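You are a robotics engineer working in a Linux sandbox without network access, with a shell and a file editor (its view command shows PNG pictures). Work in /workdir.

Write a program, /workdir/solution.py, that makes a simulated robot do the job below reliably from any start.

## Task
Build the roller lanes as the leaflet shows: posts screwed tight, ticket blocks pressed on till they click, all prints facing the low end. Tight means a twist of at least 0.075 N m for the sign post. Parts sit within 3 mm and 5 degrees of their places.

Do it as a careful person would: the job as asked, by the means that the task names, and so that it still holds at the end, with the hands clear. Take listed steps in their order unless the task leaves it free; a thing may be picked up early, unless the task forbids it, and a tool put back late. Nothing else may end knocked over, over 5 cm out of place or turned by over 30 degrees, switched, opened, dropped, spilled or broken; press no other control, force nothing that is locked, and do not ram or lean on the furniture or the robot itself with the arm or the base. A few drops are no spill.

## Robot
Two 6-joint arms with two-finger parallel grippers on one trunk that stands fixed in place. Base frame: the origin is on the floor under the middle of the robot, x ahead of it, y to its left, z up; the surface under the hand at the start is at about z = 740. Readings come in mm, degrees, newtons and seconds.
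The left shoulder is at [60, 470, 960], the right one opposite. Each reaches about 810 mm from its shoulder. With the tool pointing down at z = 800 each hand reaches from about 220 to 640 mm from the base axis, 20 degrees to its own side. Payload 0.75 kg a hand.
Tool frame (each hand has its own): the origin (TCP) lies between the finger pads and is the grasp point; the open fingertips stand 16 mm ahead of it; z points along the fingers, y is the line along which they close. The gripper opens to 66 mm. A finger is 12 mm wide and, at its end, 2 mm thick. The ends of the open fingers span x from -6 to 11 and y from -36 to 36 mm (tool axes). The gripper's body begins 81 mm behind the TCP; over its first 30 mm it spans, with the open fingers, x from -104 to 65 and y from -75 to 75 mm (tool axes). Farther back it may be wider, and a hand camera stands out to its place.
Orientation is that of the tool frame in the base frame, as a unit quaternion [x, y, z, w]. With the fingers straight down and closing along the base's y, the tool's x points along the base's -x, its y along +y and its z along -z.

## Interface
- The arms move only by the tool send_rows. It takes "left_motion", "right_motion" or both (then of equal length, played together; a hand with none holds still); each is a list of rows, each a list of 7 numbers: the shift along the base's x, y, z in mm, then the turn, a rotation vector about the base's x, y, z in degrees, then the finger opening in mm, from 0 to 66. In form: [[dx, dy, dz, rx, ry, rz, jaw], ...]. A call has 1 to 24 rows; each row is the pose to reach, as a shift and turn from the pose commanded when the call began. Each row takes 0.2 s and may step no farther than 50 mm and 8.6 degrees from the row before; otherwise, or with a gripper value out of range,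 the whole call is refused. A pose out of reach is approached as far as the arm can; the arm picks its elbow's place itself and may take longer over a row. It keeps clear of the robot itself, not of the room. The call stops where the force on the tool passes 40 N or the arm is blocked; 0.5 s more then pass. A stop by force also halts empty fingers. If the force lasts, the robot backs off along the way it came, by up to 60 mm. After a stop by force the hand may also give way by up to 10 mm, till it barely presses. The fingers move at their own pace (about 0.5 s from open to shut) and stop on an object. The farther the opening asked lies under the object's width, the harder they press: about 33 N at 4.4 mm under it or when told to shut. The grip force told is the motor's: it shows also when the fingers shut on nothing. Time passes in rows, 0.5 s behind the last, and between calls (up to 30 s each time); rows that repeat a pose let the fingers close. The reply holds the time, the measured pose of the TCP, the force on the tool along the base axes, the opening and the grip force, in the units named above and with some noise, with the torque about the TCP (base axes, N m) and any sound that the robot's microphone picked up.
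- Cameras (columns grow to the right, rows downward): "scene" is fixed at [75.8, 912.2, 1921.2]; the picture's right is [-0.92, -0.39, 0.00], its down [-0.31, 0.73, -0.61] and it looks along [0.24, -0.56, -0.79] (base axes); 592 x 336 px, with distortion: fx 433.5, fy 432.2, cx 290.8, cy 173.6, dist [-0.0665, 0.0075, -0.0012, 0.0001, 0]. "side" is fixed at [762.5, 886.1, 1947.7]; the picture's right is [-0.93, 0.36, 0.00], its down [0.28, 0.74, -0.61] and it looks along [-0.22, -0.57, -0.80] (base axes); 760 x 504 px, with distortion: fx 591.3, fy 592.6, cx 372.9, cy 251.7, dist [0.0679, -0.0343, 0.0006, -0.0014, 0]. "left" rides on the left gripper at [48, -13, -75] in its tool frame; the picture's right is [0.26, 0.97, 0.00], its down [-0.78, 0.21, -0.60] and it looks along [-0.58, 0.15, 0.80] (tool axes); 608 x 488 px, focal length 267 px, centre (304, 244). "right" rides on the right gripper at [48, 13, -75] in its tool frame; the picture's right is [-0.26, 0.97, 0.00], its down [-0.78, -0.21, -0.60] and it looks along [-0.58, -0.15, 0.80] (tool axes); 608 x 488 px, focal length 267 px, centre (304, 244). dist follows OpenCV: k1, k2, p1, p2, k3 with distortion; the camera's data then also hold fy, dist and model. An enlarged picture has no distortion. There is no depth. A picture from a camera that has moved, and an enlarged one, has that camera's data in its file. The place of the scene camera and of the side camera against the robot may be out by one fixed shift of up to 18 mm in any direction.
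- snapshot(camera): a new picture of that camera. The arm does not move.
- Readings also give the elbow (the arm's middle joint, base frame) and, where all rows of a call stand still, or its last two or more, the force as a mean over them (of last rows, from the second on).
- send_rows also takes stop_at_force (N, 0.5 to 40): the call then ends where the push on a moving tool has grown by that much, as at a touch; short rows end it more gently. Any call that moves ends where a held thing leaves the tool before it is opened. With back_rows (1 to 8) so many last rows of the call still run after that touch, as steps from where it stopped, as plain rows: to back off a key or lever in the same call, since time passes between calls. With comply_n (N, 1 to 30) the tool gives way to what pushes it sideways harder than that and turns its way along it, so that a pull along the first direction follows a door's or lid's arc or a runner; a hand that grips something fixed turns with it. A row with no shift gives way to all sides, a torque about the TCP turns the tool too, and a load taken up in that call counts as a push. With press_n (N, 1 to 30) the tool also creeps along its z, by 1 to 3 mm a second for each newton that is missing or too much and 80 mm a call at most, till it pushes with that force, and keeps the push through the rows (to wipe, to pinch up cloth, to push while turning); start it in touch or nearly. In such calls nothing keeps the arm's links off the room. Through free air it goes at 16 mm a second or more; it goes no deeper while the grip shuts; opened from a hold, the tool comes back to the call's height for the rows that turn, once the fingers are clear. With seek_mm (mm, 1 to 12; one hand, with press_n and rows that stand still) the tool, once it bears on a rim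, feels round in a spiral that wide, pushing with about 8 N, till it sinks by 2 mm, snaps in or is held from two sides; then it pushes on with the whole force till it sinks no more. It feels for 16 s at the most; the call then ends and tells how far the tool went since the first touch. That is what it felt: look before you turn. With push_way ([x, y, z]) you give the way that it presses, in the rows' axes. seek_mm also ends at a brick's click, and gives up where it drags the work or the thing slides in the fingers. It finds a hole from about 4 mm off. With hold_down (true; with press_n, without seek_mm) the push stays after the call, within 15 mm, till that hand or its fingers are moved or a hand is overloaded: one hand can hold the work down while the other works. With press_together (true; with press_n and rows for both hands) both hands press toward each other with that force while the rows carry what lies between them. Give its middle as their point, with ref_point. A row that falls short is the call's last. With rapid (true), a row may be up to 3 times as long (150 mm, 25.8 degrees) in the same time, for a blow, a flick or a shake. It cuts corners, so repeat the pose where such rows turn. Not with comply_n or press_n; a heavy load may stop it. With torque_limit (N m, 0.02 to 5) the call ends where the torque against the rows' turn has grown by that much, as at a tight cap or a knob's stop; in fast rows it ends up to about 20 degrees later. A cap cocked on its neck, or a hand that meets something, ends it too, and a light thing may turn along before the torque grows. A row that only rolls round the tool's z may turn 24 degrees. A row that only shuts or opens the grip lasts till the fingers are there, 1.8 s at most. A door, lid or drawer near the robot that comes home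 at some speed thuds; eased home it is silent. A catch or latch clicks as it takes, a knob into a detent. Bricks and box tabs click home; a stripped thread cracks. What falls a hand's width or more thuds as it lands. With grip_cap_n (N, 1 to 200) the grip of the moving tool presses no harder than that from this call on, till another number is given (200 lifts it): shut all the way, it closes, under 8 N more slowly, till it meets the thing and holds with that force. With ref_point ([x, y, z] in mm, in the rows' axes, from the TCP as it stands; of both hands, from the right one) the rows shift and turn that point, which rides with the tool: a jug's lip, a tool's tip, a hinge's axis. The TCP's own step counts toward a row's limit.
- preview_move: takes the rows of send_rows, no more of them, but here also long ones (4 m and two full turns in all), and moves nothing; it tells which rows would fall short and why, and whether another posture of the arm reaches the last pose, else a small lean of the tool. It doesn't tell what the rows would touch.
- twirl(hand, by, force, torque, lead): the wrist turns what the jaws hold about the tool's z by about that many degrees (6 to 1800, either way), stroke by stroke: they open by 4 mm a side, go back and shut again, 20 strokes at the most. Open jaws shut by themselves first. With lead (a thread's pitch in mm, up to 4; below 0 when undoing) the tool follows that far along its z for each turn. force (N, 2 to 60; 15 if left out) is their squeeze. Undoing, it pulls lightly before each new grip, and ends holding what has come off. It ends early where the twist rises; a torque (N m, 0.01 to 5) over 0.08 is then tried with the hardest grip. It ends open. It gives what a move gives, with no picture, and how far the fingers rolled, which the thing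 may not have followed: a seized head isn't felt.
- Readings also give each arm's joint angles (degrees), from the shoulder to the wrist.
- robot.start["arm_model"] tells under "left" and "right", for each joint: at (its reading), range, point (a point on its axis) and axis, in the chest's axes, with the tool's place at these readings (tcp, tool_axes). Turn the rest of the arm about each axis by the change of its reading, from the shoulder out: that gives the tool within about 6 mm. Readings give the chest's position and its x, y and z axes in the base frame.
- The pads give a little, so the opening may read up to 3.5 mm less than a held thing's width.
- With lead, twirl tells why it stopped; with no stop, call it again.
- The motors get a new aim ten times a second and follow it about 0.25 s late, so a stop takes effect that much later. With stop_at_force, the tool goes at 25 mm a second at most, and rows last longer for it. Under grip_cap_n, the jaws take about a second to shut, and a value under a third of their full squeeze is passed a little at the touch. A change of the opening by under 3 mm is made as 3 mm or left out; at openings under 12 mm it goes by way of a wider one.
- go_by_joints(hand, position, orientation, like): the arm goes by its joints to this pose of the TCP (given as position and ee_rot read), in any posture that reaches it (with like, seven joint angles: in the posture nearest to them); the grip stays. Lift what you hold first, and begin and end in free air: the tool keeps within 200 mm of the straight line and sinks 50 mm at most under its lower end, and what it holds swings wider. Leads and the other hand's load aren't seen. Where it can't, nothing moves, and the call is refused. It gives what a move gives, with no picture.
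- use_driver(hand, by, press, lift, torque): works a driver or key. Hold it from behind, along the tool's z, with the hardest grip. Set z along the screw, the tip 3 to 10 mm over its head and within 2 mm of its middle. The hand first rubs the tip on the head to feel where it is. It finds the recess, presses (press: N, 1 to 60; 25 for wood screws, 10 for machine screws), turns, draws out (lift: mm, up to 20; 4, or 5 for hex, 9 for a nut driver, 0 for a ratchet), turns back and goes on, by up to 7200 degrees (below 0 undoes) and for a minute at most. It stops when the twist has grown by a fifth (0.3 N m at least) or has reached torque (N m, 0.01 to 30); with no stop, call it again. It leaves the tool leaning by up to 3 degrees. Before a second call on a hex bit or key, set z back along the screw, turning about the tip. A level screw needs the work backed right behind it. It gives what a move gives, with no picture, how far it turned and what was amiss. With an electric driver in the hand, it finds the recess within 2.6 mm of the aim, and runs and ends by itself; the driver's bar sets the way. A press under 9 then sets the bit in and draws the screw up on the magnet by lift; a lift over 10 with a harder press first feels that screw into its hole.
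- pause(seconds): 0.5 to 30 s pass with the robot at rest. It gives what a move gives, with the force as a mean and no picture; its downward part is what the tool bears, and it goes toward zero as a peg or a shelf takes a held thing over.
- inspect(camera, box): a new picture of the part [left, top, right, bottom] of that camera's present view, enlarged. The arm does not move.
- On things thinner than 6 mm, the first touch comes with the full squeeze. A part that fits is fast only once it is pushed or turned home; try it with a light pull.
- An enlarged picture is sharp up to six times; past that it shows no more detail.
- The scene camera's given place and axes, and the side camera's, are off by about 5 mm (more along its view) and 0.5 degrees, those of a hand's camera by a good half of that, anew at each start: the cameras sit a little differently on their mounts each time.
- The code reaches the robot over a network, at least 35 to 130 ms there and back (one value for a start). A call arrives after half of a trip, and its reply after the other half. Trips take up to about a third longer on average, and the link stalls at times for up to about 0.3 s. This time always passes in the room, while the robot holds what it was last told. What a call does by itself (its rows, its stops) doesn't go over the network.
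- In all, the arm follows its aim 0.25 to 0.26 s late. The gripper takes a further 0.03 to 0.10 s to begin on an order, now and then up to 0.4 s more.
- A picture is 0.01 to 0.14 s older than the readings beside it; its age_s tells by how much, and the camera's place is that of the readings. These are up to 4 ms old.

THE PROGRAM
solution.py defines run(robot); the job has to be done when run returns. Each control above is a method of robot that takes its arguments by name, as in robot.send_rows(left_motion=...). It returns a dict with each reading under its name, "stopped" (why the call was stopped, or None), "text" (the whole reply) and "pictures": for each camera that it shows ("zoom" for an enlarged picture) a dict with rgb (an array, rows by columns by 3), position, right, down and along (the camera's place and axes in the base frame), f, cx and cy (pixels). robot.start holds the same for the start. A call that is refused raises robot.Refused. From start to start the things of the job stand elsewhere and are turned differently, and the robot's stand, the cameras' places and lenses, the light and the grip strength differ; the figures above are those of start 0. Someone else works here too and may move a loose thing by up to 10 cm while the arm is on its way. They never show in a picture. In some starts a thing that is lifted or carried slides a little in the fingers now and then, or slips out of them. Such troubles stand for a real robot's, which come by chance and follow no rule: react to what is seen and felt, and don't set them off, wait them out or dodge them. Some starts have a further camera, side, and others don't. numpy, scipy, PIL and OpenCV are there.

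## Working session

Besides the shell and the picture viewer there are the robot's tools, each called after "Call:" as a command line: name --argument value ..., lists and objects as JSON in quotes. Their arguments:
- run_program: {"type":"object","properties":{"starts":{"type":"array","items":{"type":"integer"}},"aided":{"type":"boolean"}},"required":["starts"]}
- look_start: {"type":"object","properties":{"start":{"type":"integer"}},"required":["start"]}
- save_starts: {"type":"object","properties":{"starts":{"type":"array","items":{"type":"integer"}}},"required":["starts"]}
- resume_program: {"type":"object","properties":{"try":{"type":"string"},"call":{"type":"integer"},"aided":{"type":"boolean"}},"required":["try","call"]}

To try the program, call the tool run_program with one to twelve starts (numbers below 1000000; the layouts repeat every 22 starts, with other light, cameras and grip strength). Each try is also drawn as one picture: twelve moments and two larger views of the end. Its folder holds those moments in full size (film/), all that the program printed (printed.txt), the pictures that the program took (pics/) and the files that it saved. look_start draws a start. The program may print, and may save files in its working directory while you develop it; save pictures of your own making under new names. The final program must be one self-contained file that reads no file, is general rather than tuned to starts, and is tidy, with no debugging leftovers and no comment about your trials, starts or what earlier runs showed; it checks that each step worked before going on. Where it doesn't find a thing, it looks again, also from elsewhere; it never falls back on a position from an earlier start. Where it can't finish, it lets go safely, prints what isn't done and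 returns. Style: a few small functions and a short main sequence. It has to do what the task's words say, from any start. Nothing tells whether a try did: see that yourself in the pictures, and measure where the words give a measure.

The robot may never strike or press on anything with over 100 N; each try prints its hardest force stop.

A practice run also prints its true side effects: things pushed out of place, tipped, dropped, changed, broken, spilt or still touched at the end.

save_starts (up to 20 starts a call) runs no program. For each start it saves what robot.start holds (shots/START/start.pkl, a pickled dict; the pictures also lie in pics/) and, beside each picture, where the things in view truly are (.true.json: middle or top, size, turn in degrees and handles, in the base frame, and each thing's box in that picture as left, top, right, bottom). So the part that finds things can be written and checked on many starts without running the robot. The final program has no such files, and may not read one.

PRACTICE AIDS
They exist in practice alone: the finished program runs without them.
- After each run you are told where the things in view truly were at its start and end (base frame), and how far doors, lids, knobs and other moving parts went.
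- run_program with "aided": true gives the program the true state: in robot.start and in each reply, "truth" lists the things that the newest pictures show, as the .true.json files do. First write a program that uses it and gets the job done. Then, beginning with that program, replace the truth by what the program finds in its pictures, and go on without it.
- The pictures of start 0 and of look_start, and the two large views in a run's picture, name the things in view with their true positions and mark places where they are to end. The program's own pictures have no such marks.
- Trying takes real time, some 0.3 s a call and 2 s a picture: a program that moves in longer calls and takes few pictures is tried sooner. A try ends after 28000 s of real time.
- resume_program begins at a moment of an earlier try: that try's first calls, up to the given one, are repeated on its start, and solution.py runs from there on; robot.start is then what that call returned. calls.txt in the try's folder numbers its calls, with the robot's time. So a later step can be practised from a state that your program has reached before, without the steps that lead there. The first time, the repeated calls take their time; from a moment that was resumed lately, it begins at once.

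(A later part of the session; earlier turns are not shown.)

```bash
cd /workdir; cat src/j_bench.py
```

```text
# ---------------------------------------------------------------- knowing the table

SEATS = {"holder": {"rail": [flat(x, 0, 0) for x in (0, 50, 100)], "post": [flat(x, 40, 0) for x in (160, 215)],
                    "stop": [flat(185, y, -12) for y in (-35, -85)]},
         "deck": {"post": [flat(x, STUD_LINE, 0) for x in LANES], "rail": [flat(x, 0, 0) for x in RAIL_LINES],
                  "roller": [flat(x, *axle) for axle in AXLES for x in LANES],
                  "yellow block": [flat(LANES[0], PIN_LINE, 0)], "orange block": [flat(LANES[1], PIN_LINE, 0)],
                  "stop": [flat(x, STOP_LINE, 6) for x in LANES], "header": [flat(0, STUD_LINE, 100)]}}
COUNTS = {"deck": 1, "mat": 1, "holder": 1, "yellow block": 1, "orange block": 1, "header": 1, "roller": 8,
          "rail": 3, "post": 2, "stop": 2}
SURVEY = [(270, 430, 0), (420, 430, 0), (500, 420, 22), (480, 150, 22), (410, 160, 0), (270, 150, 0)]
HEADINGS = (0, 0, 20, -20, 10)


class Bench:
    """The two arms and all that is known of the table."""

    def __init__(self, robot):
        self.robot, self.arms = robot, [Arm(robot, "left"), Arm(robot, "right")]
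        self.things, self.lost, self.ground, self.table, self.troubles = [], {}, TABLE, None, 0

    def other(self, arm):
        return self.arms[arm is self.arms[0]]

    def nearer(self, thing):
        return min(self.arms, key=lambda arm: length(arm.shoulder - thing.middle))

    def all(self, name):
        return [thing for thing in self.things if thing.kind.name == name]

    def one(self, name):
        for thing in self.all(name):
            return thing
        raise Trouble("the %s is not to be seen" % name)

    def seats(self, fixture):
        """A fixture's seats in the leaflet's order, the far ones of a step first: kind, seat and what is in it."""
        for name, seats in SEATS[fixture.kind.name].items():
            parts = [thing for thing in self.all(name) if thing.fixture is fixture]
            for seat in sorted(seats, key=lambda seat: -(fixture.place @ seat)[0, 3]):
                there = (part for part in parts if abs(part.local - seat)[:3, 3].max() < 1)
                yield KINDS[name], seat, next(there, None)

    def by_deck(self, thing):
        return DECK.distance(carry(inverse(self.one("deck").place), [thing.middle]))[0] < 40

    def forget(self, thing):
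        self.things.remove(thing)
        self.lost[thing.kind.name] = thing.middle

    def held(self, arm):
        return next((thing for thing in self.things if thing.fixture is arm), None)

    def lying(self, *without):
        return [thing for thing in self.things if thing not in without and thing.fixture not in (*self.arms, *without)]

    def loose(self):
        return [thing for thing in self.things if thing.kind.entry and not thing.fixture]

    def relief(self, *without):
        return Relief(self.lying(*without), self.ground)

    def hiders(self, near, *without):
        return [(thing.shape, thing.place) for thing in self.lying(*without) if length(thing.middle - near) < 200]

    def whole(self, fixture, *without):
        """A fixture's shape with all that sits in it."""
        return sum((thing.shape.at(thing.local) for thing in self.things
                    if thing.fixture is fixture and thing not in without), fixture.shape)

    def bulk(self, arm):
        """Points on a hand and on what it holds, in the tool frame."""
        loads = [carry(thing.local, thing.shape.cloud[::2]) for thing in self.things if thing.fixture is arm]
        return np.vstack([fingers(round(arm.width)).cloud[::3], PALM_POINTS, *loads])

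    def go(self, arm, goal):
        other = self.other(arm)
        aloft = [(thing.shape, thing.place) for thing in self.things if thing.fixture is other]
        aloft.append((hand(round(other.width)), other.tool))
        travel(arm, goal, Relief(self.lying(), self.ground, aloft), self.bulk(arm))

    def park(self, arm):
        if length(arm.miss(arm.home)) > 30:
            self.go(arm, arm.home)


def snap(arm, part=None):
    reply = arm.robot.inspect(camera=arm.side, box=list(part)) if part else arm.robot.snapshot(camera=arm.side)
    return View(arm, reply["pictures"]["zoom" if part else arm.side])


def level(where, z):
    return flat(*where[:2, 3], z, yaw_of(where))


def viewpoint(arm, target, heading, lean, toward, distance):
    """A tool pose whose camera sees a target over the finger tips."""
    tool = pointing((0, 0, 0), heading, lean, toward)
    return shifted(tool, target - tool[:3, :3] @ (arm.lens[:3, 3] + distance * unit([-0.32, 0.08 * arm.sign, 1])))


def tour(bench, poses):
    """Pictures from some poses for each arm, while the other one keeps away."""
    views = []
    for arm in bench.arms:
        bench.park(bench.other(arm))
        for tool in poses(arm):
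            bench.go(arm, tool)
            views.append(snap(arm).behind(bench.held(arm)))
    return views


def overview(bench):
    """Pictures of the whole table, from other headings when a trouble persists."""
    heading = HEADINGS[bench.troubles]
    return tour(bench, lambda arm: [raised(arm, pointing((x, arm.sign * y, 1090), heading, lean), 0)
                                    for x, y, lean in SURVEY])


def table_in(views):
    """The cells that show wood, and those of the whole table top."""
    wood = mosaic(views, ["wood"], TABLE) > 0.5
    return wood, filled(np.argwhere(patches(wood, 14, 16000))[:, ::-1])


def round_about(arm, deck):
    """Ten unlike poses from which an arm's camera sees the deck."""
    draws = np.random.default_rng(2).uniform((-50, -50, -200, 0, -110, 230), (50, 50, 70, 35, 20, 400), (1500, 6))
    tools = (viewpoint(arm, deck[:3, 3] + (x, y, 0), arm.sign * heading, lean, arm.sign * toward, distance)
             for x, y, heading, lean, toward, distance in draws)
    tools = (tool for tool in tools if tool[2, 3] > 930 and tool[0, 3] < 600 and arm.spare(tool) > 8)
    return sorted(itertools.islice(tools, 10), key=lambda tool: arm.joints(tool)[5])


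def look_round(bench, point):
    spot = flat(*point[:2], DECK_TOP)
    return tour(bench, lambda arm: [raised(arm, tool, 70) for tool in round_about(arm, spot)[::2]])


def aligned(bench, views):
    """The same views without the arm's error, which the deck tells where enough of it shows."""
    shape, place = bench.whole(bench.one("deck")), bench.one("deck").place
    for view in (view for view in views if len(view.samples(shape, place)[0]) > 150):
        fit = best_fit([view], shape, place, [flat_lattice(9, 9, 2, 3)], (2, 2, 2, 0.6, 0.6, 0.8))
        say("    align", "%.2f" % fit.share, fit.count, step_of(inverse(place) @ fit.place))
        if fit.share > 0.5:
            view.read = view.arm.joints(place @ inverse(fit.place) @ view.tool) - view.arm.offsets
    return views


def learn_arms(bench, views):
    """Calibrates both arms on the deck, which some first views show."""
    outline = carry(KINDS["deck"].rests[0], DECK.cloud)
    deck = level(best_cover(mosaic(views, KINDS["deck"].colours, DECK_TOP) * table_in(views)[1], outline)[1], DECK_TOP)
    views, free = tour(bench, lambda arm: round_about(arm, deck)), (20, 20, 20, 5, 5, 5)
    for steps in (flat_lattice(48, 29, 8, 5), flat_lattice(12, 9, 2, 3)):
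        fits = [best_fit([view], DECK, deck, [steps], free, reaches=(16, 10, 6, 4, 3, 2, 2)) for view in views]
        turned = [Fit([view], DECK, fit.place @ flat(0, 0, 0, 180), free, (4, 3, 2)) for view, fit in zip(views, fits)]
        say("  flip", sum(fit.count for fit in fits), sum(fit.count for fit in turned), np.array([fit.share for fit in fits]))
        if sum(fit.count for fit in turned) > sum(fit.count for fit in fits):
            fits, deck = turned, deck @ flat(0, 0, 0, 180)
        sights = [sight_of(view, fit) for view, fit in zip(views, fits) if fit.share > 0.6]
        if min(sum(view.arm is arm for view, _, _ in sights) for arm in bench.arms) < 3:
            raise Trouble("the deck is not to be seen")
        deck = calibrate(bench.arms, sights, deck)


def take_stock(bench, views):
    """Finds the fixtures, the loose parts and, as rising ground, whatever else stands on the table.

    It gives the finds that are in doubt.
    """
    wood, bench.table = table_in(views)
    free, ground, doubtful = bench.table, heights([]), []
    bench.things = [thing for thing in bench.things if thing.fixture or thing.kind.name in ("deck", "holder")]
    for name, count in COUNTS.items():
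        kind, known = KINDS[name], bench.all(name)
        if name == "yellow block":
            strange = patches(free * ~wood * (grown(ground, 10) == TABLE), 60, 20000)
            bench.ground = TABLE + 2 * CELL * cv2.distanceTransform(strange, cv2.DIST_L2, 3)
            free = bench.table * (1 - grown(strange, 6))
        if name in ("deck", "holder"):
            find_fixture(bench, views, kind, free * (ground == TABLE))
        elif count > len(known):
            taken = heights([thing for thing in bench.lying() if thing.kind.name != "mat"]) > TABLE
            hiders = [(thing.shape, thing.place) for thing in bench.lying()]
            for score, place in locate(views, kind, kind.shape, count - len(known), free * ~taken, ground, hiders):
                thing = Thing(kind, place)
                unsure = score < SURE or (name in bench.lost and bench.by_deck(thing))
                (doubtful if unsure and kind.entry else bench.things).append(thing)
        if name in ("deck", "mat", "holder"):
            ground = heights(bench.all(name), ground)
    return doubtful


def find_fixture(bench, views, kind, free):
    if not bench.all(kind.name):
        bench.things.append(Thing(kind, np.eye(4)))
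        if kind.name == "holder":
            bench.things += [Thing(part, seat, bench.things[-1]) for part, seat, _ in bench.seats(bench.things[-1])]
    fixture = bench.one(kind.name)
    places = locate(views, kind, bench.whole(fixture), 1, free, heights([]), ())
    if not places:
        raise Trouble("the %s is not to be seen" % kind.name)
    fixture.local = level(places[0][1], DECK_TOP if kind.name == "deck" else HOLDER_TOP)


def find_stray(bench, views, kind, doubtful, spot, radius):
    """Looks round a spot for a missing part: among doubtful finds, in the empty seats and on top of things."""
    views = views + aligned(bench, look_round(bench, spot))
    things, near = bench.lying(), length((GRID - spot)[..., :2]) < radius
    free = bench.table * (grown(bench.ground, 30) == TABLE) * near
    hiders = [(thing.shape, thing.place) for thing in things]
    homes = [Thing(kind, seat, fixture) for fixture in map(bench.one, SEATS)
             for part, seat, there in bench.seats(fixture) if part is kind and not there]
    homes += [thing for thing in doubtful if thing.kind is kind and thing not in things]
    found = [make_out(views, kind, [thing.place], hiders) for thing in homes]
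    for _ in range(2):
        if guesses := hunt(views, kind, things, free):
            found.append(make_out(views, kind, guesses, hiders))
            things.append(Thing(kind, found[-1][1]))
    score, place = max(found, key=lambda find: find[0], default=(0, np.eye(4)))
    say("  stray", kind.name, "%.2f" % score, carry(place, kind.middle), np.array([score for score, _ in found]))
    show(sorted(views, key=lambda view: len(view.samples(kind.shape, place, hiders)[0]))[-2:], [(kind.shape, place)], hiders)
    if score > LIKELY - 0.04 * max(bench.troubles - 1, 0):
        seated = (home for home in homes if kind.sits(place, home.place) and not home.stray)
        return next(seated, Thing(kind, place, stray=True))


def find_missing(bench, views, doubtful):
    """Looks for missing parts where they were last seen, later everywhere, and once more where they seem to be."""
    missing = [KINDS[name] for name, count in COUNTS.items() for _ in range(count - len(bench.all(name)))]
    for kind in (kind for kind in missing if kind.entry):
        traced = bench.troubles < 3 and kind.name in bench.lost
        spot, radius = (bench.lost[kind.name], 220) if traced else (bench.one("deck").middle, np.inf)
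        thing = find_stray(bench, aligned(bench, views), kind, doubtful, spot, radius)
        if thing and thing.stray and length((thing.middle - spot)[:2]) > 70:
            thing = find_stray(bench, views, kind, doubtful + [thing], thing.middle, 130)
        bench.things += [thing] * bool(thing)


def wider_view(bench, view, shape, place):
    """A picture from a pose near by that shows more of a shape; the hand comes back after it."""
    arm, here, trial = view.arm, view.tool, copy(view)

    def worth(tool):
        trial.read = arm.joints(tool) - arm.offsets
        shown = min(len(trial.samples(shape, place)[0]), 450)
        return shown - length((tool - here)[:3, 3]) / 2 - 4 * length(turn_of(tool @ inverse(here)))

    tools = [shifted(here, step[:3] + 80 * UP) @ pose(by=step[3] * Y)
             for step in lattice((80, 80, 25, 20), (3, 3, 2, 3))]
    relief, bulk = bench.relief(), bench.bulk(arm)
    tools = [tool for tool in tools if arm.spare(tool) > 3 and relief.room(carry(tool, bulk)) > 25]
    bench.go(arm, max(tools, key=worth, default=here))
    view = snap(arm).behind(bench.held(arm))
    bench.go(arm, here)
    return view


def sight_fixture(bench, view, fixture):
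    """A fixture's pose as a hand's camera shows it, which cancels the arm's own error there."""
    shape, views = bench.whole(fixture), [view.behind(bench.held(view.arm))]
    if len(views[0].samples(shape, fixture.place)[0]) < 220:
        views.insert(0, wider_view(bench, views[0], shape, fixture.place))
    lattices = flat_lattice(9, 9, 2, 3), flat_lattice(21, 17, 7, 9)
    fit = best_fit(views, shape, fixture.place, lattices, (2, 2, 2, 0.6, 0.6, 0.8))
    say("  fixture", fixture.kind.name, len(views), "%.2f" % fit.share, fit.count, step_of(inverse(fixture.place) @ fit.place))
    show(views, [(shape, fit.place)])
    if fit.share < 0.4:
        raise Trouble("the %s is not where it was" % fixture.kind.name)
    if len(views) > 1:
        fit = Fit(views[1:], shape, fit.place, (1, 1, 1, 0.05, 0.05, 0.05))
    fixture.local = level(fit.place, fixture.local[2, 3])
    return fit.place


def sight_part(views, thing, hiders, spread=(4, 4, 2.5, 1.5, 1.5, 4)):
    """The pose of a loose part, or of one in the other hand."""
    guess = flat(*thing.middle, yaw_of(thing.place))
    shape = thing.shape.at(inverse(guess) @ thing.place)
    fit = best_fit(views, shape, guess, [flat_lattice(10, 11, 8, 5)], spread, hiders, (8, 5, 3, 2, 2))
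    say("  part", thing.kind.name, "%.2f" % fit.share, fit.count, step_of(inverse(guess) @ fit.place))
    show(views, [(shape, fit.place)], hiders)
    if fit.share < 0.5:
        raise Trouble("the %s is not where it was" % thing.kind.name)
    return fit.place @ inverse(guess) @ thing.place


def side_view(bench, thing):
    """A picture of a held part from the other hand, and the pose of the hand that showed it; both hands come back."""
    arm, other, here = thing.fixture, bench.other(thing.fixture), thing.fixture.tool
    bench.park(other)
    other.grip(66)
    bench.go(arm, pointing((370, 30 * arm.sign, 1000), 0))
    bench.go(other, viewpoint(other, thing.middle, 80 * arm.sign, 50, 80 * arm.sign, 260))
    view, there = snap(other), arm.tool
    bench.park(other)
    bench.go(arm, here)
    return view, there


def fit_held(views, shape, tool, hiders=()):
    """The fingers centre a part, but it can slide along the pads and swing; the less so, the likelier."""
    spread = 3, 0.6, 3, 0.8, 4, 0.8
    starts = scan(views[-1], shape, tool, lattice((1.5, 2, 3, 2, 0, 0), (3, 11, 5, 7, 1, 1)), hiders, 3)
    fits = [Fit(views, shape, start, spread, (5, 3, 2, 2), hiders) for start in starts]
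    fits.append(best_fit(views, shape, tool, [lattice((10, 0, 8, 0, 14, 0), (17, 1, 9, 1, 23, 1))], spread, hiders))
    fit = max(fits, key=lambda fit: fit.count * fit.share / max(length((fit.place - tool)[:3, 3]) + 22, 25))
    return challenge(views, shape, fit, lattice((18, 0, 16, 0, 42, 0), (25, 1, 23, 1, 43, 1)), spread, hiders)


def sight_held(bench, views, thing):
    """Finds where a part really sits in the fingers; in doubt the other hand has a look as well."""
    if views[0].width < 1.2:
        raise Trouble("the %s has slipped out" % thing.kind.name)
    thing.local = stepped(np.eye(4), step_of(thing.local @ thing.grip) * [1, 0, 1, 0, 1, 0]) @ inverse(thing.grip)
    shape, tool = thing.shape.at(thing.local), views[0].tool
    fit = side = fit_held(views, shape, tool)
    say("  held", thing.kind.name, "%.2f" % fit.share, fit.count, step_of(inverse(tool) @ fit.place))
    show(views, [(shape, fit.place)])
    if fit.share < DOUBTFUL:
        view, there = side_view(bench, thing)
        side = fit_held([view], shape, there, [(hand(round(views[0].width)), there)])
        say("  side", thing.kind.name, "%.2f" % side.share, side.count, step_of(inverse(there) @ side.place))
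        show([view], [(shape, side.place)], [(hand(round(views[0].width)), there)])
        if side.share > 0.6:
            steps = lattice((4, 0, 4, 0, 0, 0), (9, 1, 9, 1, 1, 1))
            fit = best_fit(views, shape, tool @ inverse(there) @ side.place, [steps], (2, 0.6, 2, 0.8, 1, 0.8))
            say("  both", thing.kind.name, "%.2f" % fit.share, fit.count, step_of(inverse(tool) @ fit.place))
    if max(fit.share, side.share - 0.2) < 0.4:
        raise Trouble("the %s can't be made out in the hand" % thing.kind.name)
    thing.local = inverse(tool) @ fit.place @ thing.local


def examine(bench, thing):
    """Reads from close by which way round a printed part lies."""
    kind, relief, looks = thing.kind, bench.relief(), []
    pairs, scores = list(zip(kind.marks[::2], kind.marks[1::2])), 0
    for arm, heading, lean, toward in itertools.product(bench.arms, range(0, 360, 30), (0, 20, 40), range(0, 360, 45)):
        tool = viewpoint(arm, thing.middle, heading, lean, toward, 230)
        square = min(max(facing(tool @ arm.lens, thing.place, mark) for mark in pair) for pair in pairs)
        if square > 0.35 and arm.spare(tool) > 6 and relief.admits(tool, 66, 25):
            looks.append((min(square, 0.65) - strain(arm, tool) / 20, arm, tool))
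    for _, arm, tool in sorted(looks, key=lambda look: -look[0])[:40:min(len(looks) // 4 + 1, 10)]:
        bench.park(bench.other(arm))
        arm.grip(66)
        bench.go(arm, tool)
        pixel = carry(inverse(arm.lens) @ inverse(arm.tool), thing.middle)[:2] * 267 / 220 + (304, 244)
        half = 30 + 1.2 * length(kind.shape.cloud - kind.middle).max()
        view = snap(arm, np.clip([pixel - half, pixel + half], 0, (608, 488)).astype(int).ravel().tolist())
        place = sight_part([view], thing, bench.hiders(thing.middle, thing))
        pivot = np.mean([mark[0] for mark in kind.marks[:2]], 0)
        twins = [place @ about(pivot, by) for by in (0 * Z, 180 * Z, 180 * X, 180 * Y)[:2 * len(pairs)]]
        scores += np.array([marks_agree(view, kind, twin) for twin in twins])
        say("  marks", np.array(scores))
        if max(scores) > max(len(pairs) - 0.5, sorted(scores)[-2] + 1):
            thing.local, thing.examined = twins[np.argmax(scores)], True
            return
    raise Trouble("the print of the %s can't be made out" % kind.name)
```

```bash
cd /workdir; cat src/a_geom.py src/b_shapes.py src/c_parts.py src/e_sight.py
```

```text
"""Builds the roller lane unit with two soft arms, guided by the hand cameras.

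Lengths are in mm, angles in degrees, poses are 4x4 matrices in the base frame.
"""
import itertools
from collections import namedtuple
from contextlib import suppress
from copy import copy
from functools import cached_property, lru_cache

import cv2
import numpy as np
from scipy.optimize import least_squares
from scipy.spatial import ConvexHull
from scipy.spatial.transform import Rotation

TABLE = 740.0
X, Y, Z = np.eye(3)
UP = Z


class Trouble(Exception):
    """A step did not work out."""


# ---------------------------------------------------------------- geometry

def turn(vector):
    return Rotation.from_rotvec(np.radians(vector)).as_matrix()


def turn_of(matrix):
    return np.degrees(Rotation.from_matrix(matrix[..., :3, :3]).as_rotvec())


def pose(place=(0, 0, 0), by=(0, 0, 0)):
    """A pose from a place and a rotation vector or matrix."""
    result = np.eye(4)
    result[:3, 3] = place
    result[:3, :3] = by if np.ndim(by) == 2 else turn(by)
    return result


def flat(x, y, z, yaw=0.0):
    return pose((x, y, z), (0, 0, yaw))


def yaw_of(where):
    return np.degrees(np.arctan2(where[1, 0], where[0, 0]))


def inverse(where):
    return pose(-where[:3, :3].T @ where[:3, 3], where[:3, :3].T)


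def carry(where, points):
    return np.asarray(points, float) @ where[:3, :3].T + where[:3, 3]


def shifted(where, by):
    return pose(where[:3, 3] + by, where[:3, :3])


def backed(tool, by):
    return tool @ pose((0, 0, -by))


def step_of(where):
    return np.r_[where[:3, 3], turn_of(where)]


def stepped(where, step):
    return where @ pose(step[:3], step[3:])


def between(a, b, share):
    return pose(a[:3, 3] + share * (b[:3, 3] - a[:3, 3]), turn(share * turn_of(b @ inverse(a))) @ a[:3, :3])


def length(vector):
    return np.linalg.norm(vector, axis=-1)


def unit(vector):
    return np.asarray(vector) / np.maximum(length(vector), 1e-9)[..., None]


def angle(a, b):
    return np.degrees(np.arccos(np.clip(unit(a) @ unit(b), -1, 1)))


def about(point, vector):
    """A turn about an axis through a point, to put in front of a pose."""
    return pose(point, vector) @ pose(-np.asarray(point, float))


def pointing(place, heading, lean=0.0, toward=0.0):
    """A tool pose: fingers down, camera looking along heading, fingers leaning toward a bearing."""
    upright = turn((0, 0, heading)) @ np.diag([-1.0, 1.0, -1.0])
    return pose(place, turn(turn((0, 0, toward)) @ [0, -lean, 0]) @ upright)




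# ---------------------------------------------------------------- shapes

class Shape:
    """Convex solids that hide and block, and the edges that a camera sees on them.

    An edge is two ends and two face normals; with normals it shows only as an outline.
    """

    def __init__(self, solids=(), edges=()):
        self.solids, self.edges = [np.array(s, float) for s in solids], np.reshape(edges, (-1, 4, 3))

    def __add__(self, other):
        return Shape(self.solids + other.solids, np.vstack([self.edges, other.edges]))

    def at(self, where):
        edges = self.edges @ where[:3, :3].T
        edges[:, :2] += where[:3, 3]
        return Shape([carry(where, s) for s in self.solids], edges)

    @cached_property
    def planes(self):
        faces = [np.unique(ConvexHull(s).equations.round(3), axis=0) for s in self.solids]
        planes = np.tile([0, 0, 0, -1e3], (len(faces), max(map(len, faces)), 1))
        for row, face in zip(planes, faces):
            row[:len(face)] = face
        return planes

    @cached_property
    def cloud(self):
        """Points along the ridges of the solids."""
        points = []
        for solid in self.solids:
            hull = ConvexHull(solid)
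            for face, others in enumerate(hull.neighbors):
                for other in others[others > face]:
                    if hull.equations[face, :3] @ hull.equations[other, :3] < 0.999:
                        a, b = solid[np.intersect1d(hull.simplices[face], hull.simplices[other])]
                        points += list(np.linspace(a, b, int(length(b - a) / 7) + 2))
        return np.unique(np.round(points, 2), axis=0)

    def hides(self, eye, points):
        height = (self.planes[..., :3] @ eye + self.planes[..., 3])[..., None]
        slope = self.planes[..., :3] @ (points - eye).T
        share = -height / np.where(abs(slope) < 1e-9, 1e-9, slope)
        enter = np.where(slope <= -1e-9, share, 0).max(1).clip(0)
        leave = np.where(slope > -1e-9, share, 1).min(1).clip(None, 1)
        return ((leave - enter) * length(points - eye) > 0.7).any(0)

    def distance(self, points):
        return (self.planes[..., :3] @ points.T + self.planes[..., 3:]).max(1).min(0)


def lines(pairs):
    return Shape(edges=[(a, b, (0, 0, 0), (0, 0, 0)) for a, b in pairs])


def loop(points):
    return lines(zip(points, np.roll(points, -1, axis=0)))


def corners(xs, ys, zs):
    return np.array(list(itertools.product(xs, ys, zs)), float)


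def rectangle(xs, ys, z):
    return loop(corners(xs, ys, [z])[[0, 1, 3, 2]])


def box(xs, ys, zs):
    points = corners(xs, ys, zs)
    return (Shape([points]) + rectangle(xs, ys, zs[0]) + rectangle(xs, ys, zs[1])
            + lines(zip(points[::2], points[1::2])))


def ring(radius, z, sides=24, first=0.0):
    turns = 2 * np.pi * (np.arange(sides) + first) / sides
    return np.c_[radius * np.cos(turns), radius * np.sin(turns), np.full(sides, z)]


def round_part(*profile):
    """A convex body of revolution about z, from pairs of radius and height."""
    shape = Shape([np.vstack([ring(r, z, 12) for r, z in profile])])
    for (r0, z0), (r1, z1) in zip(profile, profile[1:]):
        normals = [ring(z1 - z0, r0 - r1, first=half) for half in (-0.5, 0.5)]
        shape += Shape(edges=np.stack([ring(r0, z0), ring(r1, z1), *normals], 1))
    return sum((loop(ring(r, z)) for r, z in profile), shape)


def comb(half, top, floor):
    """A plate across x that stands on a floor, from the (y, z) points of its upper outline."""
    outline = [(top[0][0], floor), *top, (top[-1][0], floor)]
    sides = [np.insert(outline, 0, x, axis=1) for x in (-half, half)]
    strips = [[(x, y, z) for x in (-half, half) for y, high in pair for z in (floor, high)]
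              for pair in zip(top, top[1:]) if pair[1][0] > pair[0][0]]
    return Shape(strips) + loop(sides[0]) + loop(sides[1]) + lines(zip(*sides))


# ---------------------------------------------------------------- the gripper and the parts

@lru_cache(maxsize=64)
def fingers(opening):
    tip = np.vstack([corners((-4, 10), (-1, 2.5), [17]), corners((-16, 21), (5, 22), [-40])])
    root = np.vstack([corners((-17.5, 16), (4, 15), [-18]), corners((-19.5, 22), (5.5, 27), [-38]),
                      corners((-17, 26), (6, 25), [-42]), corners((-17, 26), (7.5, 25), [-55]),
                      corners((-17, 22), (9.5, 27), [-72])])
    return Shape([(part + [0, opening / 2, 0]) * [1, side, 1] for part in (tip, root) for side in (-1, 1)])


def rail_top():
    points = [(-105, 53), (-102.5, 55.5), (-99, 55.5), (-96.5, 53), (-96.5, 5), (-91.5, 5), (-91.5, 53),
              (-89, 55.5), (-83, 55.5)]
    for y, z in AXLES:
        points += [(y - 6, z + 13.5), (y - 3.5, z + 11), (y - 3.5, z - 3), (y + 3.5, z - 3), (y + 3.5, z + 11),
                   (y + 6, z + 13.5)]
    return points + [(102.5, 46.5), (105, 44)]


DECK_TOP, HOLDER_TOP, TRAY_TOP = TABLE + 21.0, TABLE + 16.0, TABLE + 6.0
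LANES, RAIL_LINES, STUD_LINE, PIN_LINE, STOP_LINE = (-48, 48), (-96, 0, 96), 126, -127, -94
AXLES = [(-60 + 48 * k, 18 + 5 * k) for k in range(4)]

STUD, PIN = round_part((4, 0), (4, 10.5), (3, 11.5)), round_part((4, 0), (4, 10), (2.5, 14))
DECK = sum([rectangle((x - 5.5, x + 5.5), ys, 0) for x in RAIL_LINES for ys in ((37.5, 82.5), (-79.5, -50.5))]
           + [peg.at(flat(x, y, 0)) for peg, y in ((STUD, STUD_LINE), (PIN, PIN_LINE)) for x in LANES],
           box((-112, 112), (-140, 140), (-18, 0)))
HOLDER = box((-20, 240), (-110, 110), (-16, 0))
RIBS = Shape([corners((-92, 92), (-95, 95), (0, 8.9))])
TRAY = box((-100, 100), (-125, 125), (0, 6)) + RIBS
RAIL = comb(8, rail_top(), 0)
POST = round_part((7.5, 0), (7.5, 100)) + round_part((4, 100), (4, 115.5), (2.5, 119))
STOP = box((-46, 46), (-2, 2), (0, 60)) + box((-39, 39), (-4.4, 4.4), (38.2, 45.8))
ROLLER = (round_part((9.5, -38.5), (11, -37), (11, 37), (9.5, 38.5))
          + round_part((3, 38.5), (3, 46)) + round_part((3, -46), (3, -38.5))).at(pose(by=(0, 90, 0)))
LABEL = (loop([(-27.4, -9, 1.8), (27.4, -9, 1.8), (27.4, -9, 30), (-27.4, -9, 30)])
         + lines([((-27.4, -9, 10.4), (-7.2, -9, 10.4)), ((-7.2, -9, 8.4), (27.4, -9, 8.4))]))
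SEAM = corners((-30, 30), (-9, 9), [10])[[0, 1, 3, 2]]
BLOCK = box((-30, 30), (-9, 9), (0, 32)) + LABEL + lines(zip(SEAM, SEAM[1:])) + loop(ring(4.3, 0))
HEADER = sum([loop(ring(4.3, z) + [x, 0, 0]) for x in LANES for z in (0, 14)],
             box((-95, 95), (-14, -10), (0, 50)) + box((-95, 95), (-10, 10), (0, 14)))


# ---------------------------------------------------------------- pictures

class View:
    """A picture from a hand camera, with the place that the arm's calibration gives it."""

    def __init__(self, arm, picture):
        self.arm, self.read, self.width, self.rgb = arm, arm.read, arm.width, picture["rgb"]
        self.focal, self.centre = picture["f"], np.array([picture["cx"], picture["cy"]]) - 0.5
        self.size = np.array(self.rgb.shape[1::-1])
        axes = Rotation.from_matrix(np.column_stack([picture[k] for k in ("right", "down", "along")]))
        arm.mounts.append(step_of(inverse(arm.forward(arm.read)) @ pose(picture["position"], axes.as_matrix())))
        self.blind = fingers(self.width)
        self.smooth = cv2.GaussianBlur(self.rgb.astype(np.float32), (0, 0), 0.8)

    @property
    def tool(self):
        return self.arm.forward(self.read + self.arm.offsets)

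    @property
    def camera(self):
        return self.tool @ self.arm.lens

    def pixels(self, points):
        """Where points given in the camera's frame show."""
        return points[..., :2] / np.maximum(points[..., 2:], 1.0) * self.focal + self.centre

    def cover(self, shape, where):
        """The pixels that a shape covers, from its pose in the camera's frame."""
        mask = np.zeros(self.size[::-1], np.uint8)
        for solid in shape.solids:
            cv2.fillConvexPoly(mask, cv2.convexHull(self.pixels(carry(where, solid)).astype(np.int32)), 1)
        return mask

    @cached_property
    def clear(self):
        """The pixels that the fingers, and what they hold, leave free."""
        mask = self.cover(self.blind, inverse(self.arm.lens))
        mask[[0, -1]] = mask[:, [0, -1]] = 1
        return cv2.dilate(mask, np.ones((7, 7), np.uint8)) == 0

    def behind(self, load):
        """The same view, blind where a held part shows."""
        view = copy(self)
        if load:
            view.blind += load.shape.at(load.local)
            vars(view).pop("clear", None)
        return view

    def pick(self, image, pixels):
        column, row = np.moveaxis(np.clip(np.rint(pixels), 0, self.size - 1).astype(int), -1, 0)
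        return image[row, column]

    def shows(self, points):
        return (points[..., 2] > 15) & self.pick(self.clear, self.pixels(points))

    def samples(self, shape, where, hiders=(), step=5.0):
        """Points on a shape's edges that should show here, and the edges' directions."""
        local = inverse(self.camera) @ where
        eye = inverse(local)[:3, 3]
        a, b, one, other = shape.edges.transpose(1, 0, 2)
        live = ((a - eye) * one).sum(1) * ((a - eye) * other).sum(1) <= 0
        a, b = a[live], b[live]
        near, far = carry(local, a), carry(local, b)
        spans = length(np.cross(near, far)) / np.maximum(length(near + far) / 2, 60) ** 2 * self.focal
        ends = np.cumsum(spans)
        marks = np.arange(step / 2, ends[-1], step)
        edge = np.searchsorted(ends, marks)
        points = b[edge] + ((ends[edge] - marks) / spans[edge])[:, None] * (a - b)[edge]
        keep = self.shows(carry(local, points))
        for other_shape, other_place in [(shape, where), *hiders]:
            into = inverse(other_place) @ where
            keep[keep] = ~other_shape.hides(carry(into, eye), carry(into, points[keep]))
        return points[keep], unit(b - a)[edge][keep]

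    def across(self, local, points, along):
        """The pixels of edge points and the edges' normals in the picture."""
        at = self.pixels(carry(local, points))
        way = unit(self.pixels(carry(local, points + along)) - at)
        return at, way[:, ::-1] * [-1, 1]

    def nearest_edges(self, at, normal, reach):
        """For each pixel the best edge along its normal, and how plain that edge is."""
        steps = np.arange(-reach - 1.5, reach + 1.6, 0.5)
        spots = at[:, None] + steps[:, None] * normal[:, None]
        sideways = normal[:, None, ::-1] * [1.5, -1.5]
        colours = np.mean([cv2.remap(self.smooth, (spots + k * sideways).astype(np.float32), None, cv2.INTER_LINEAR,
                                     borderMode=cv2.BORDER_REPLICATE) for k in (-1, 0, 1)], axis=0)
        change = length(colours[:, 2:] - colours[:, :-2])
        before, middle, after = change[:, :-2], change[:, 1:-1], change[:, 2:]
        contrast = middle / (colours[:, 2:-2].mean(2) + 25)
        worth = ((middle >= before) & (middle > after) & (contrast > 0.035)) * np.sqrt(contrast.clip(0, 0.4))
        best = np.arange(len(at)), (worth * np.exp(-(steps[2:-2] / reach) ** 2)).argmax(1)
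        bend = np.minimum(before[best] - 2 * middle[best] + after[best], -1e-6)
        shift = steps[2:-2][best[1]] + (0.25 * (before[best] - after[best]) / bend).clip(-0.5, 0.5)
        return at + shift[:, None] * normal, (worth[best] > 0) * np.minimum(contrast[best] / 0.12, 1)

    @cached_property
    def tints(self):
        """Red and blue against green, and the green itself, as logarithms."""
        return np.log(self.smooth + 4) @ np.float32([[1, 0, 0], [-1, -1, 1], [0, 1, 0]])

    @cached_property
    def colours(self):
        """Masks of the colours of the job, with the table's wood for a white balance."""
        wooden = (abs(self.tints - self.arm.wood) < (0.12, 0.15, 0.7)).all(2)
        wood = np.median(self.tints[wooden], 0) if wooden.mean() > 0.08 else self.arm.wood
        red, blue, light = np.moveaxis(self.tints - wood + (0.2, -0.32, 0), 2, 0)
        plain = (abs(red + 0.02) < 0.12) & (abs(blue) < 0.13) | (self.smooth.min(2) > 240)
        warm = red + 0.1 * (self.smooth[..., 0] > 245)
        masks = dict(wood=(abs(red - 0.2) < 0.12) & (abs(blue + 0.34) < 0.17), white=plain & (light > 0.1),
                     grey=plain & (abs(light + 0.25) < 0.5), dark=plain & (light < -0.5), blue=abs(blue - 0.4) < 0.2,
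                     navy=blue > 0.62, yellow=(blue < -0.3) & (blue + 3 * red < -0.22),
                     orange=(blue < -0.33) & (warm > 0.36) & (warm - blue / 2 > 0.6),
                     red=(blue > -0.2) & (red > 0.3), pale=plain & (light > -0.5))
        for printed in ("navy", "yellow", "orange"):
            masks[printed] = cv2.morphologyEx(np.uint8(masks[printed]), cv2.MORPH_CLOSE, np.ones((21, 21))) > 0
        return masks

    @cached_property
    def slopes(self):
        """The strongest colour change at each pixel, as a vector of length up to 1."""
        change = np.stack([cv2.Sobel(self.smooth, -1, 1 - k, k) / 8 for k in (0, 1)], -1)
        change = np.take_along_axis(change, length(change).argmax(2)[..., None, None], 2)[:, :, 0]
        contrast = length(change) / (self.smooth.mean(2) + 25)
        return unit(change) * ((contrast - 0.01) / 0.05).clip(0, 1)[..., None]


def balance(arm, views):
    """Takes the warmest of the large areas on the table to be wood, for the white balance of an arm's camera."""
    spots = corners(range(300, 800, 8), range(-700, 700, 8), [TABLE])
    seen = [(view, carry(inverse(view.camera), spots)) for view in views if view.arm is arm]
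    tints = np.vstack([view.pick(view.tints, view.pixels(points[view.shows(points)])) for view, points in seen])
    tenths = np.array_split(tints[np.argsort(tints[:, 0] - tints[:, 1])], 10)
    arm.wood = np.median(tenths[7], 0)


class Fit:
    """The pose near a guess at which a shape's edges lie best on the edges in some views.

    spread says how far off the guess may be, in mm and degrees along the shape's own axes.
    """

    def __init__(self, views, shape, guess, spread, reaches=(6, 4, 3, 2), hiders=()):
        self.place, self.share, self.count = guess, 0.0, 0
        self.knowledge = prior = np.diag(1 / np.square(spread, dtype=float))
        for reach in reaches:
            self.pairs = [p for p in (self.match(view, shape, hiders, reach) for view in views) if p]
            if not self.pairs:
                return
            for _ in range(4):
                miss, slope, plain = (np.concatenate(x) for x in zip(*(self.misses(*p) for p in self.pairs)))
                weight = plain / (1 + (miss / (0.3 * reach)) ** 2) ** 2
                self.knowledge = slope.T * weight @ slope + prior
                pull = slope.T * weight @ miss - prior @ step_of(inverse(guess) @ self.place)
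                self.place = stepped(self.place, np.linalg.solve(self.knowledge, pull))
            self.weight, self.count = weight, int(np.sum((plain > 0) & (abs(miss) < 1)))
            self.share = self.count / len(miss)

    def match(self, view, shape, hiders, reach):
        points, along = view.samples(shape, self.place, hiders)
        if len(points):
            at, normal = view.across(inverse(view.camera) @ self.place, points, along)
            return (view, points, normal, *view.nearest_edges(at, normal, reach))

    def misses(self, view, points, normal, found, plain):
        local = inverse(view.camera) @ self.place
        seen = carry(local, points)
        slope = np.c_[normal, -(normal * seen[:, :2]).sum(1) / seen[:, 2]] * view.focal / seen[:, 2:] @ local[:3, :3]
        return ((found - view.pixels(seen)) * normal).sum(1), np.c_[slope, np.radians(np.cross(points, slope))], plain


def scan(view, shape, guess, steps, hiders=(), best=2):
    """Those steps from a guess that put the shape's edges best on the picture's."""
    points, along = view.samples(shape, guess, hiders)
    if len(points) < 8:
        return []
    points, along = (x[::len(points) // 150 + 1] for x in (points, along))
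    local = inverse(view.camera) @ guess
    turns = local[:3, :3] @ turn(steps[:, 3:])
    seen = points @ turns.transpose(0, 2, 1) + carry(local, steps[:, :3])[:, None]
    at = view.pixels(seen)
    way = unit(view.pixels(seen + along @ turns.transpose(0, 2, 1)) - at)
    slope = view.pick(view.slopes, at)
    agree = abs(way[..., 0] * slope[..., 1] - way[..., 1] * slope[..., 0]) - abs((way * slope).sum(2))
    score, found = (agree * view.pick(view.clear, at)).mean(1), []
    for _ in range(best):
        k = score.argmax()
        found.append(stepped(guess, steps[k]))
        score[length(at - at[k]).mean(1) < 3] = -1
    return found


def lattice(spread, counts):
    return np.array(list(itertools.product(*(np.linspace(-s, s, n) if n > 1 else [0] for s, n in zip(spread, counts)))))


def flat_lattice(shift, shifts, yaw, yaws):
    return lattice((shift, shift, 0, 0, 0, yaw), (shifts, shifts, 1, 1, 1, yaws))
```

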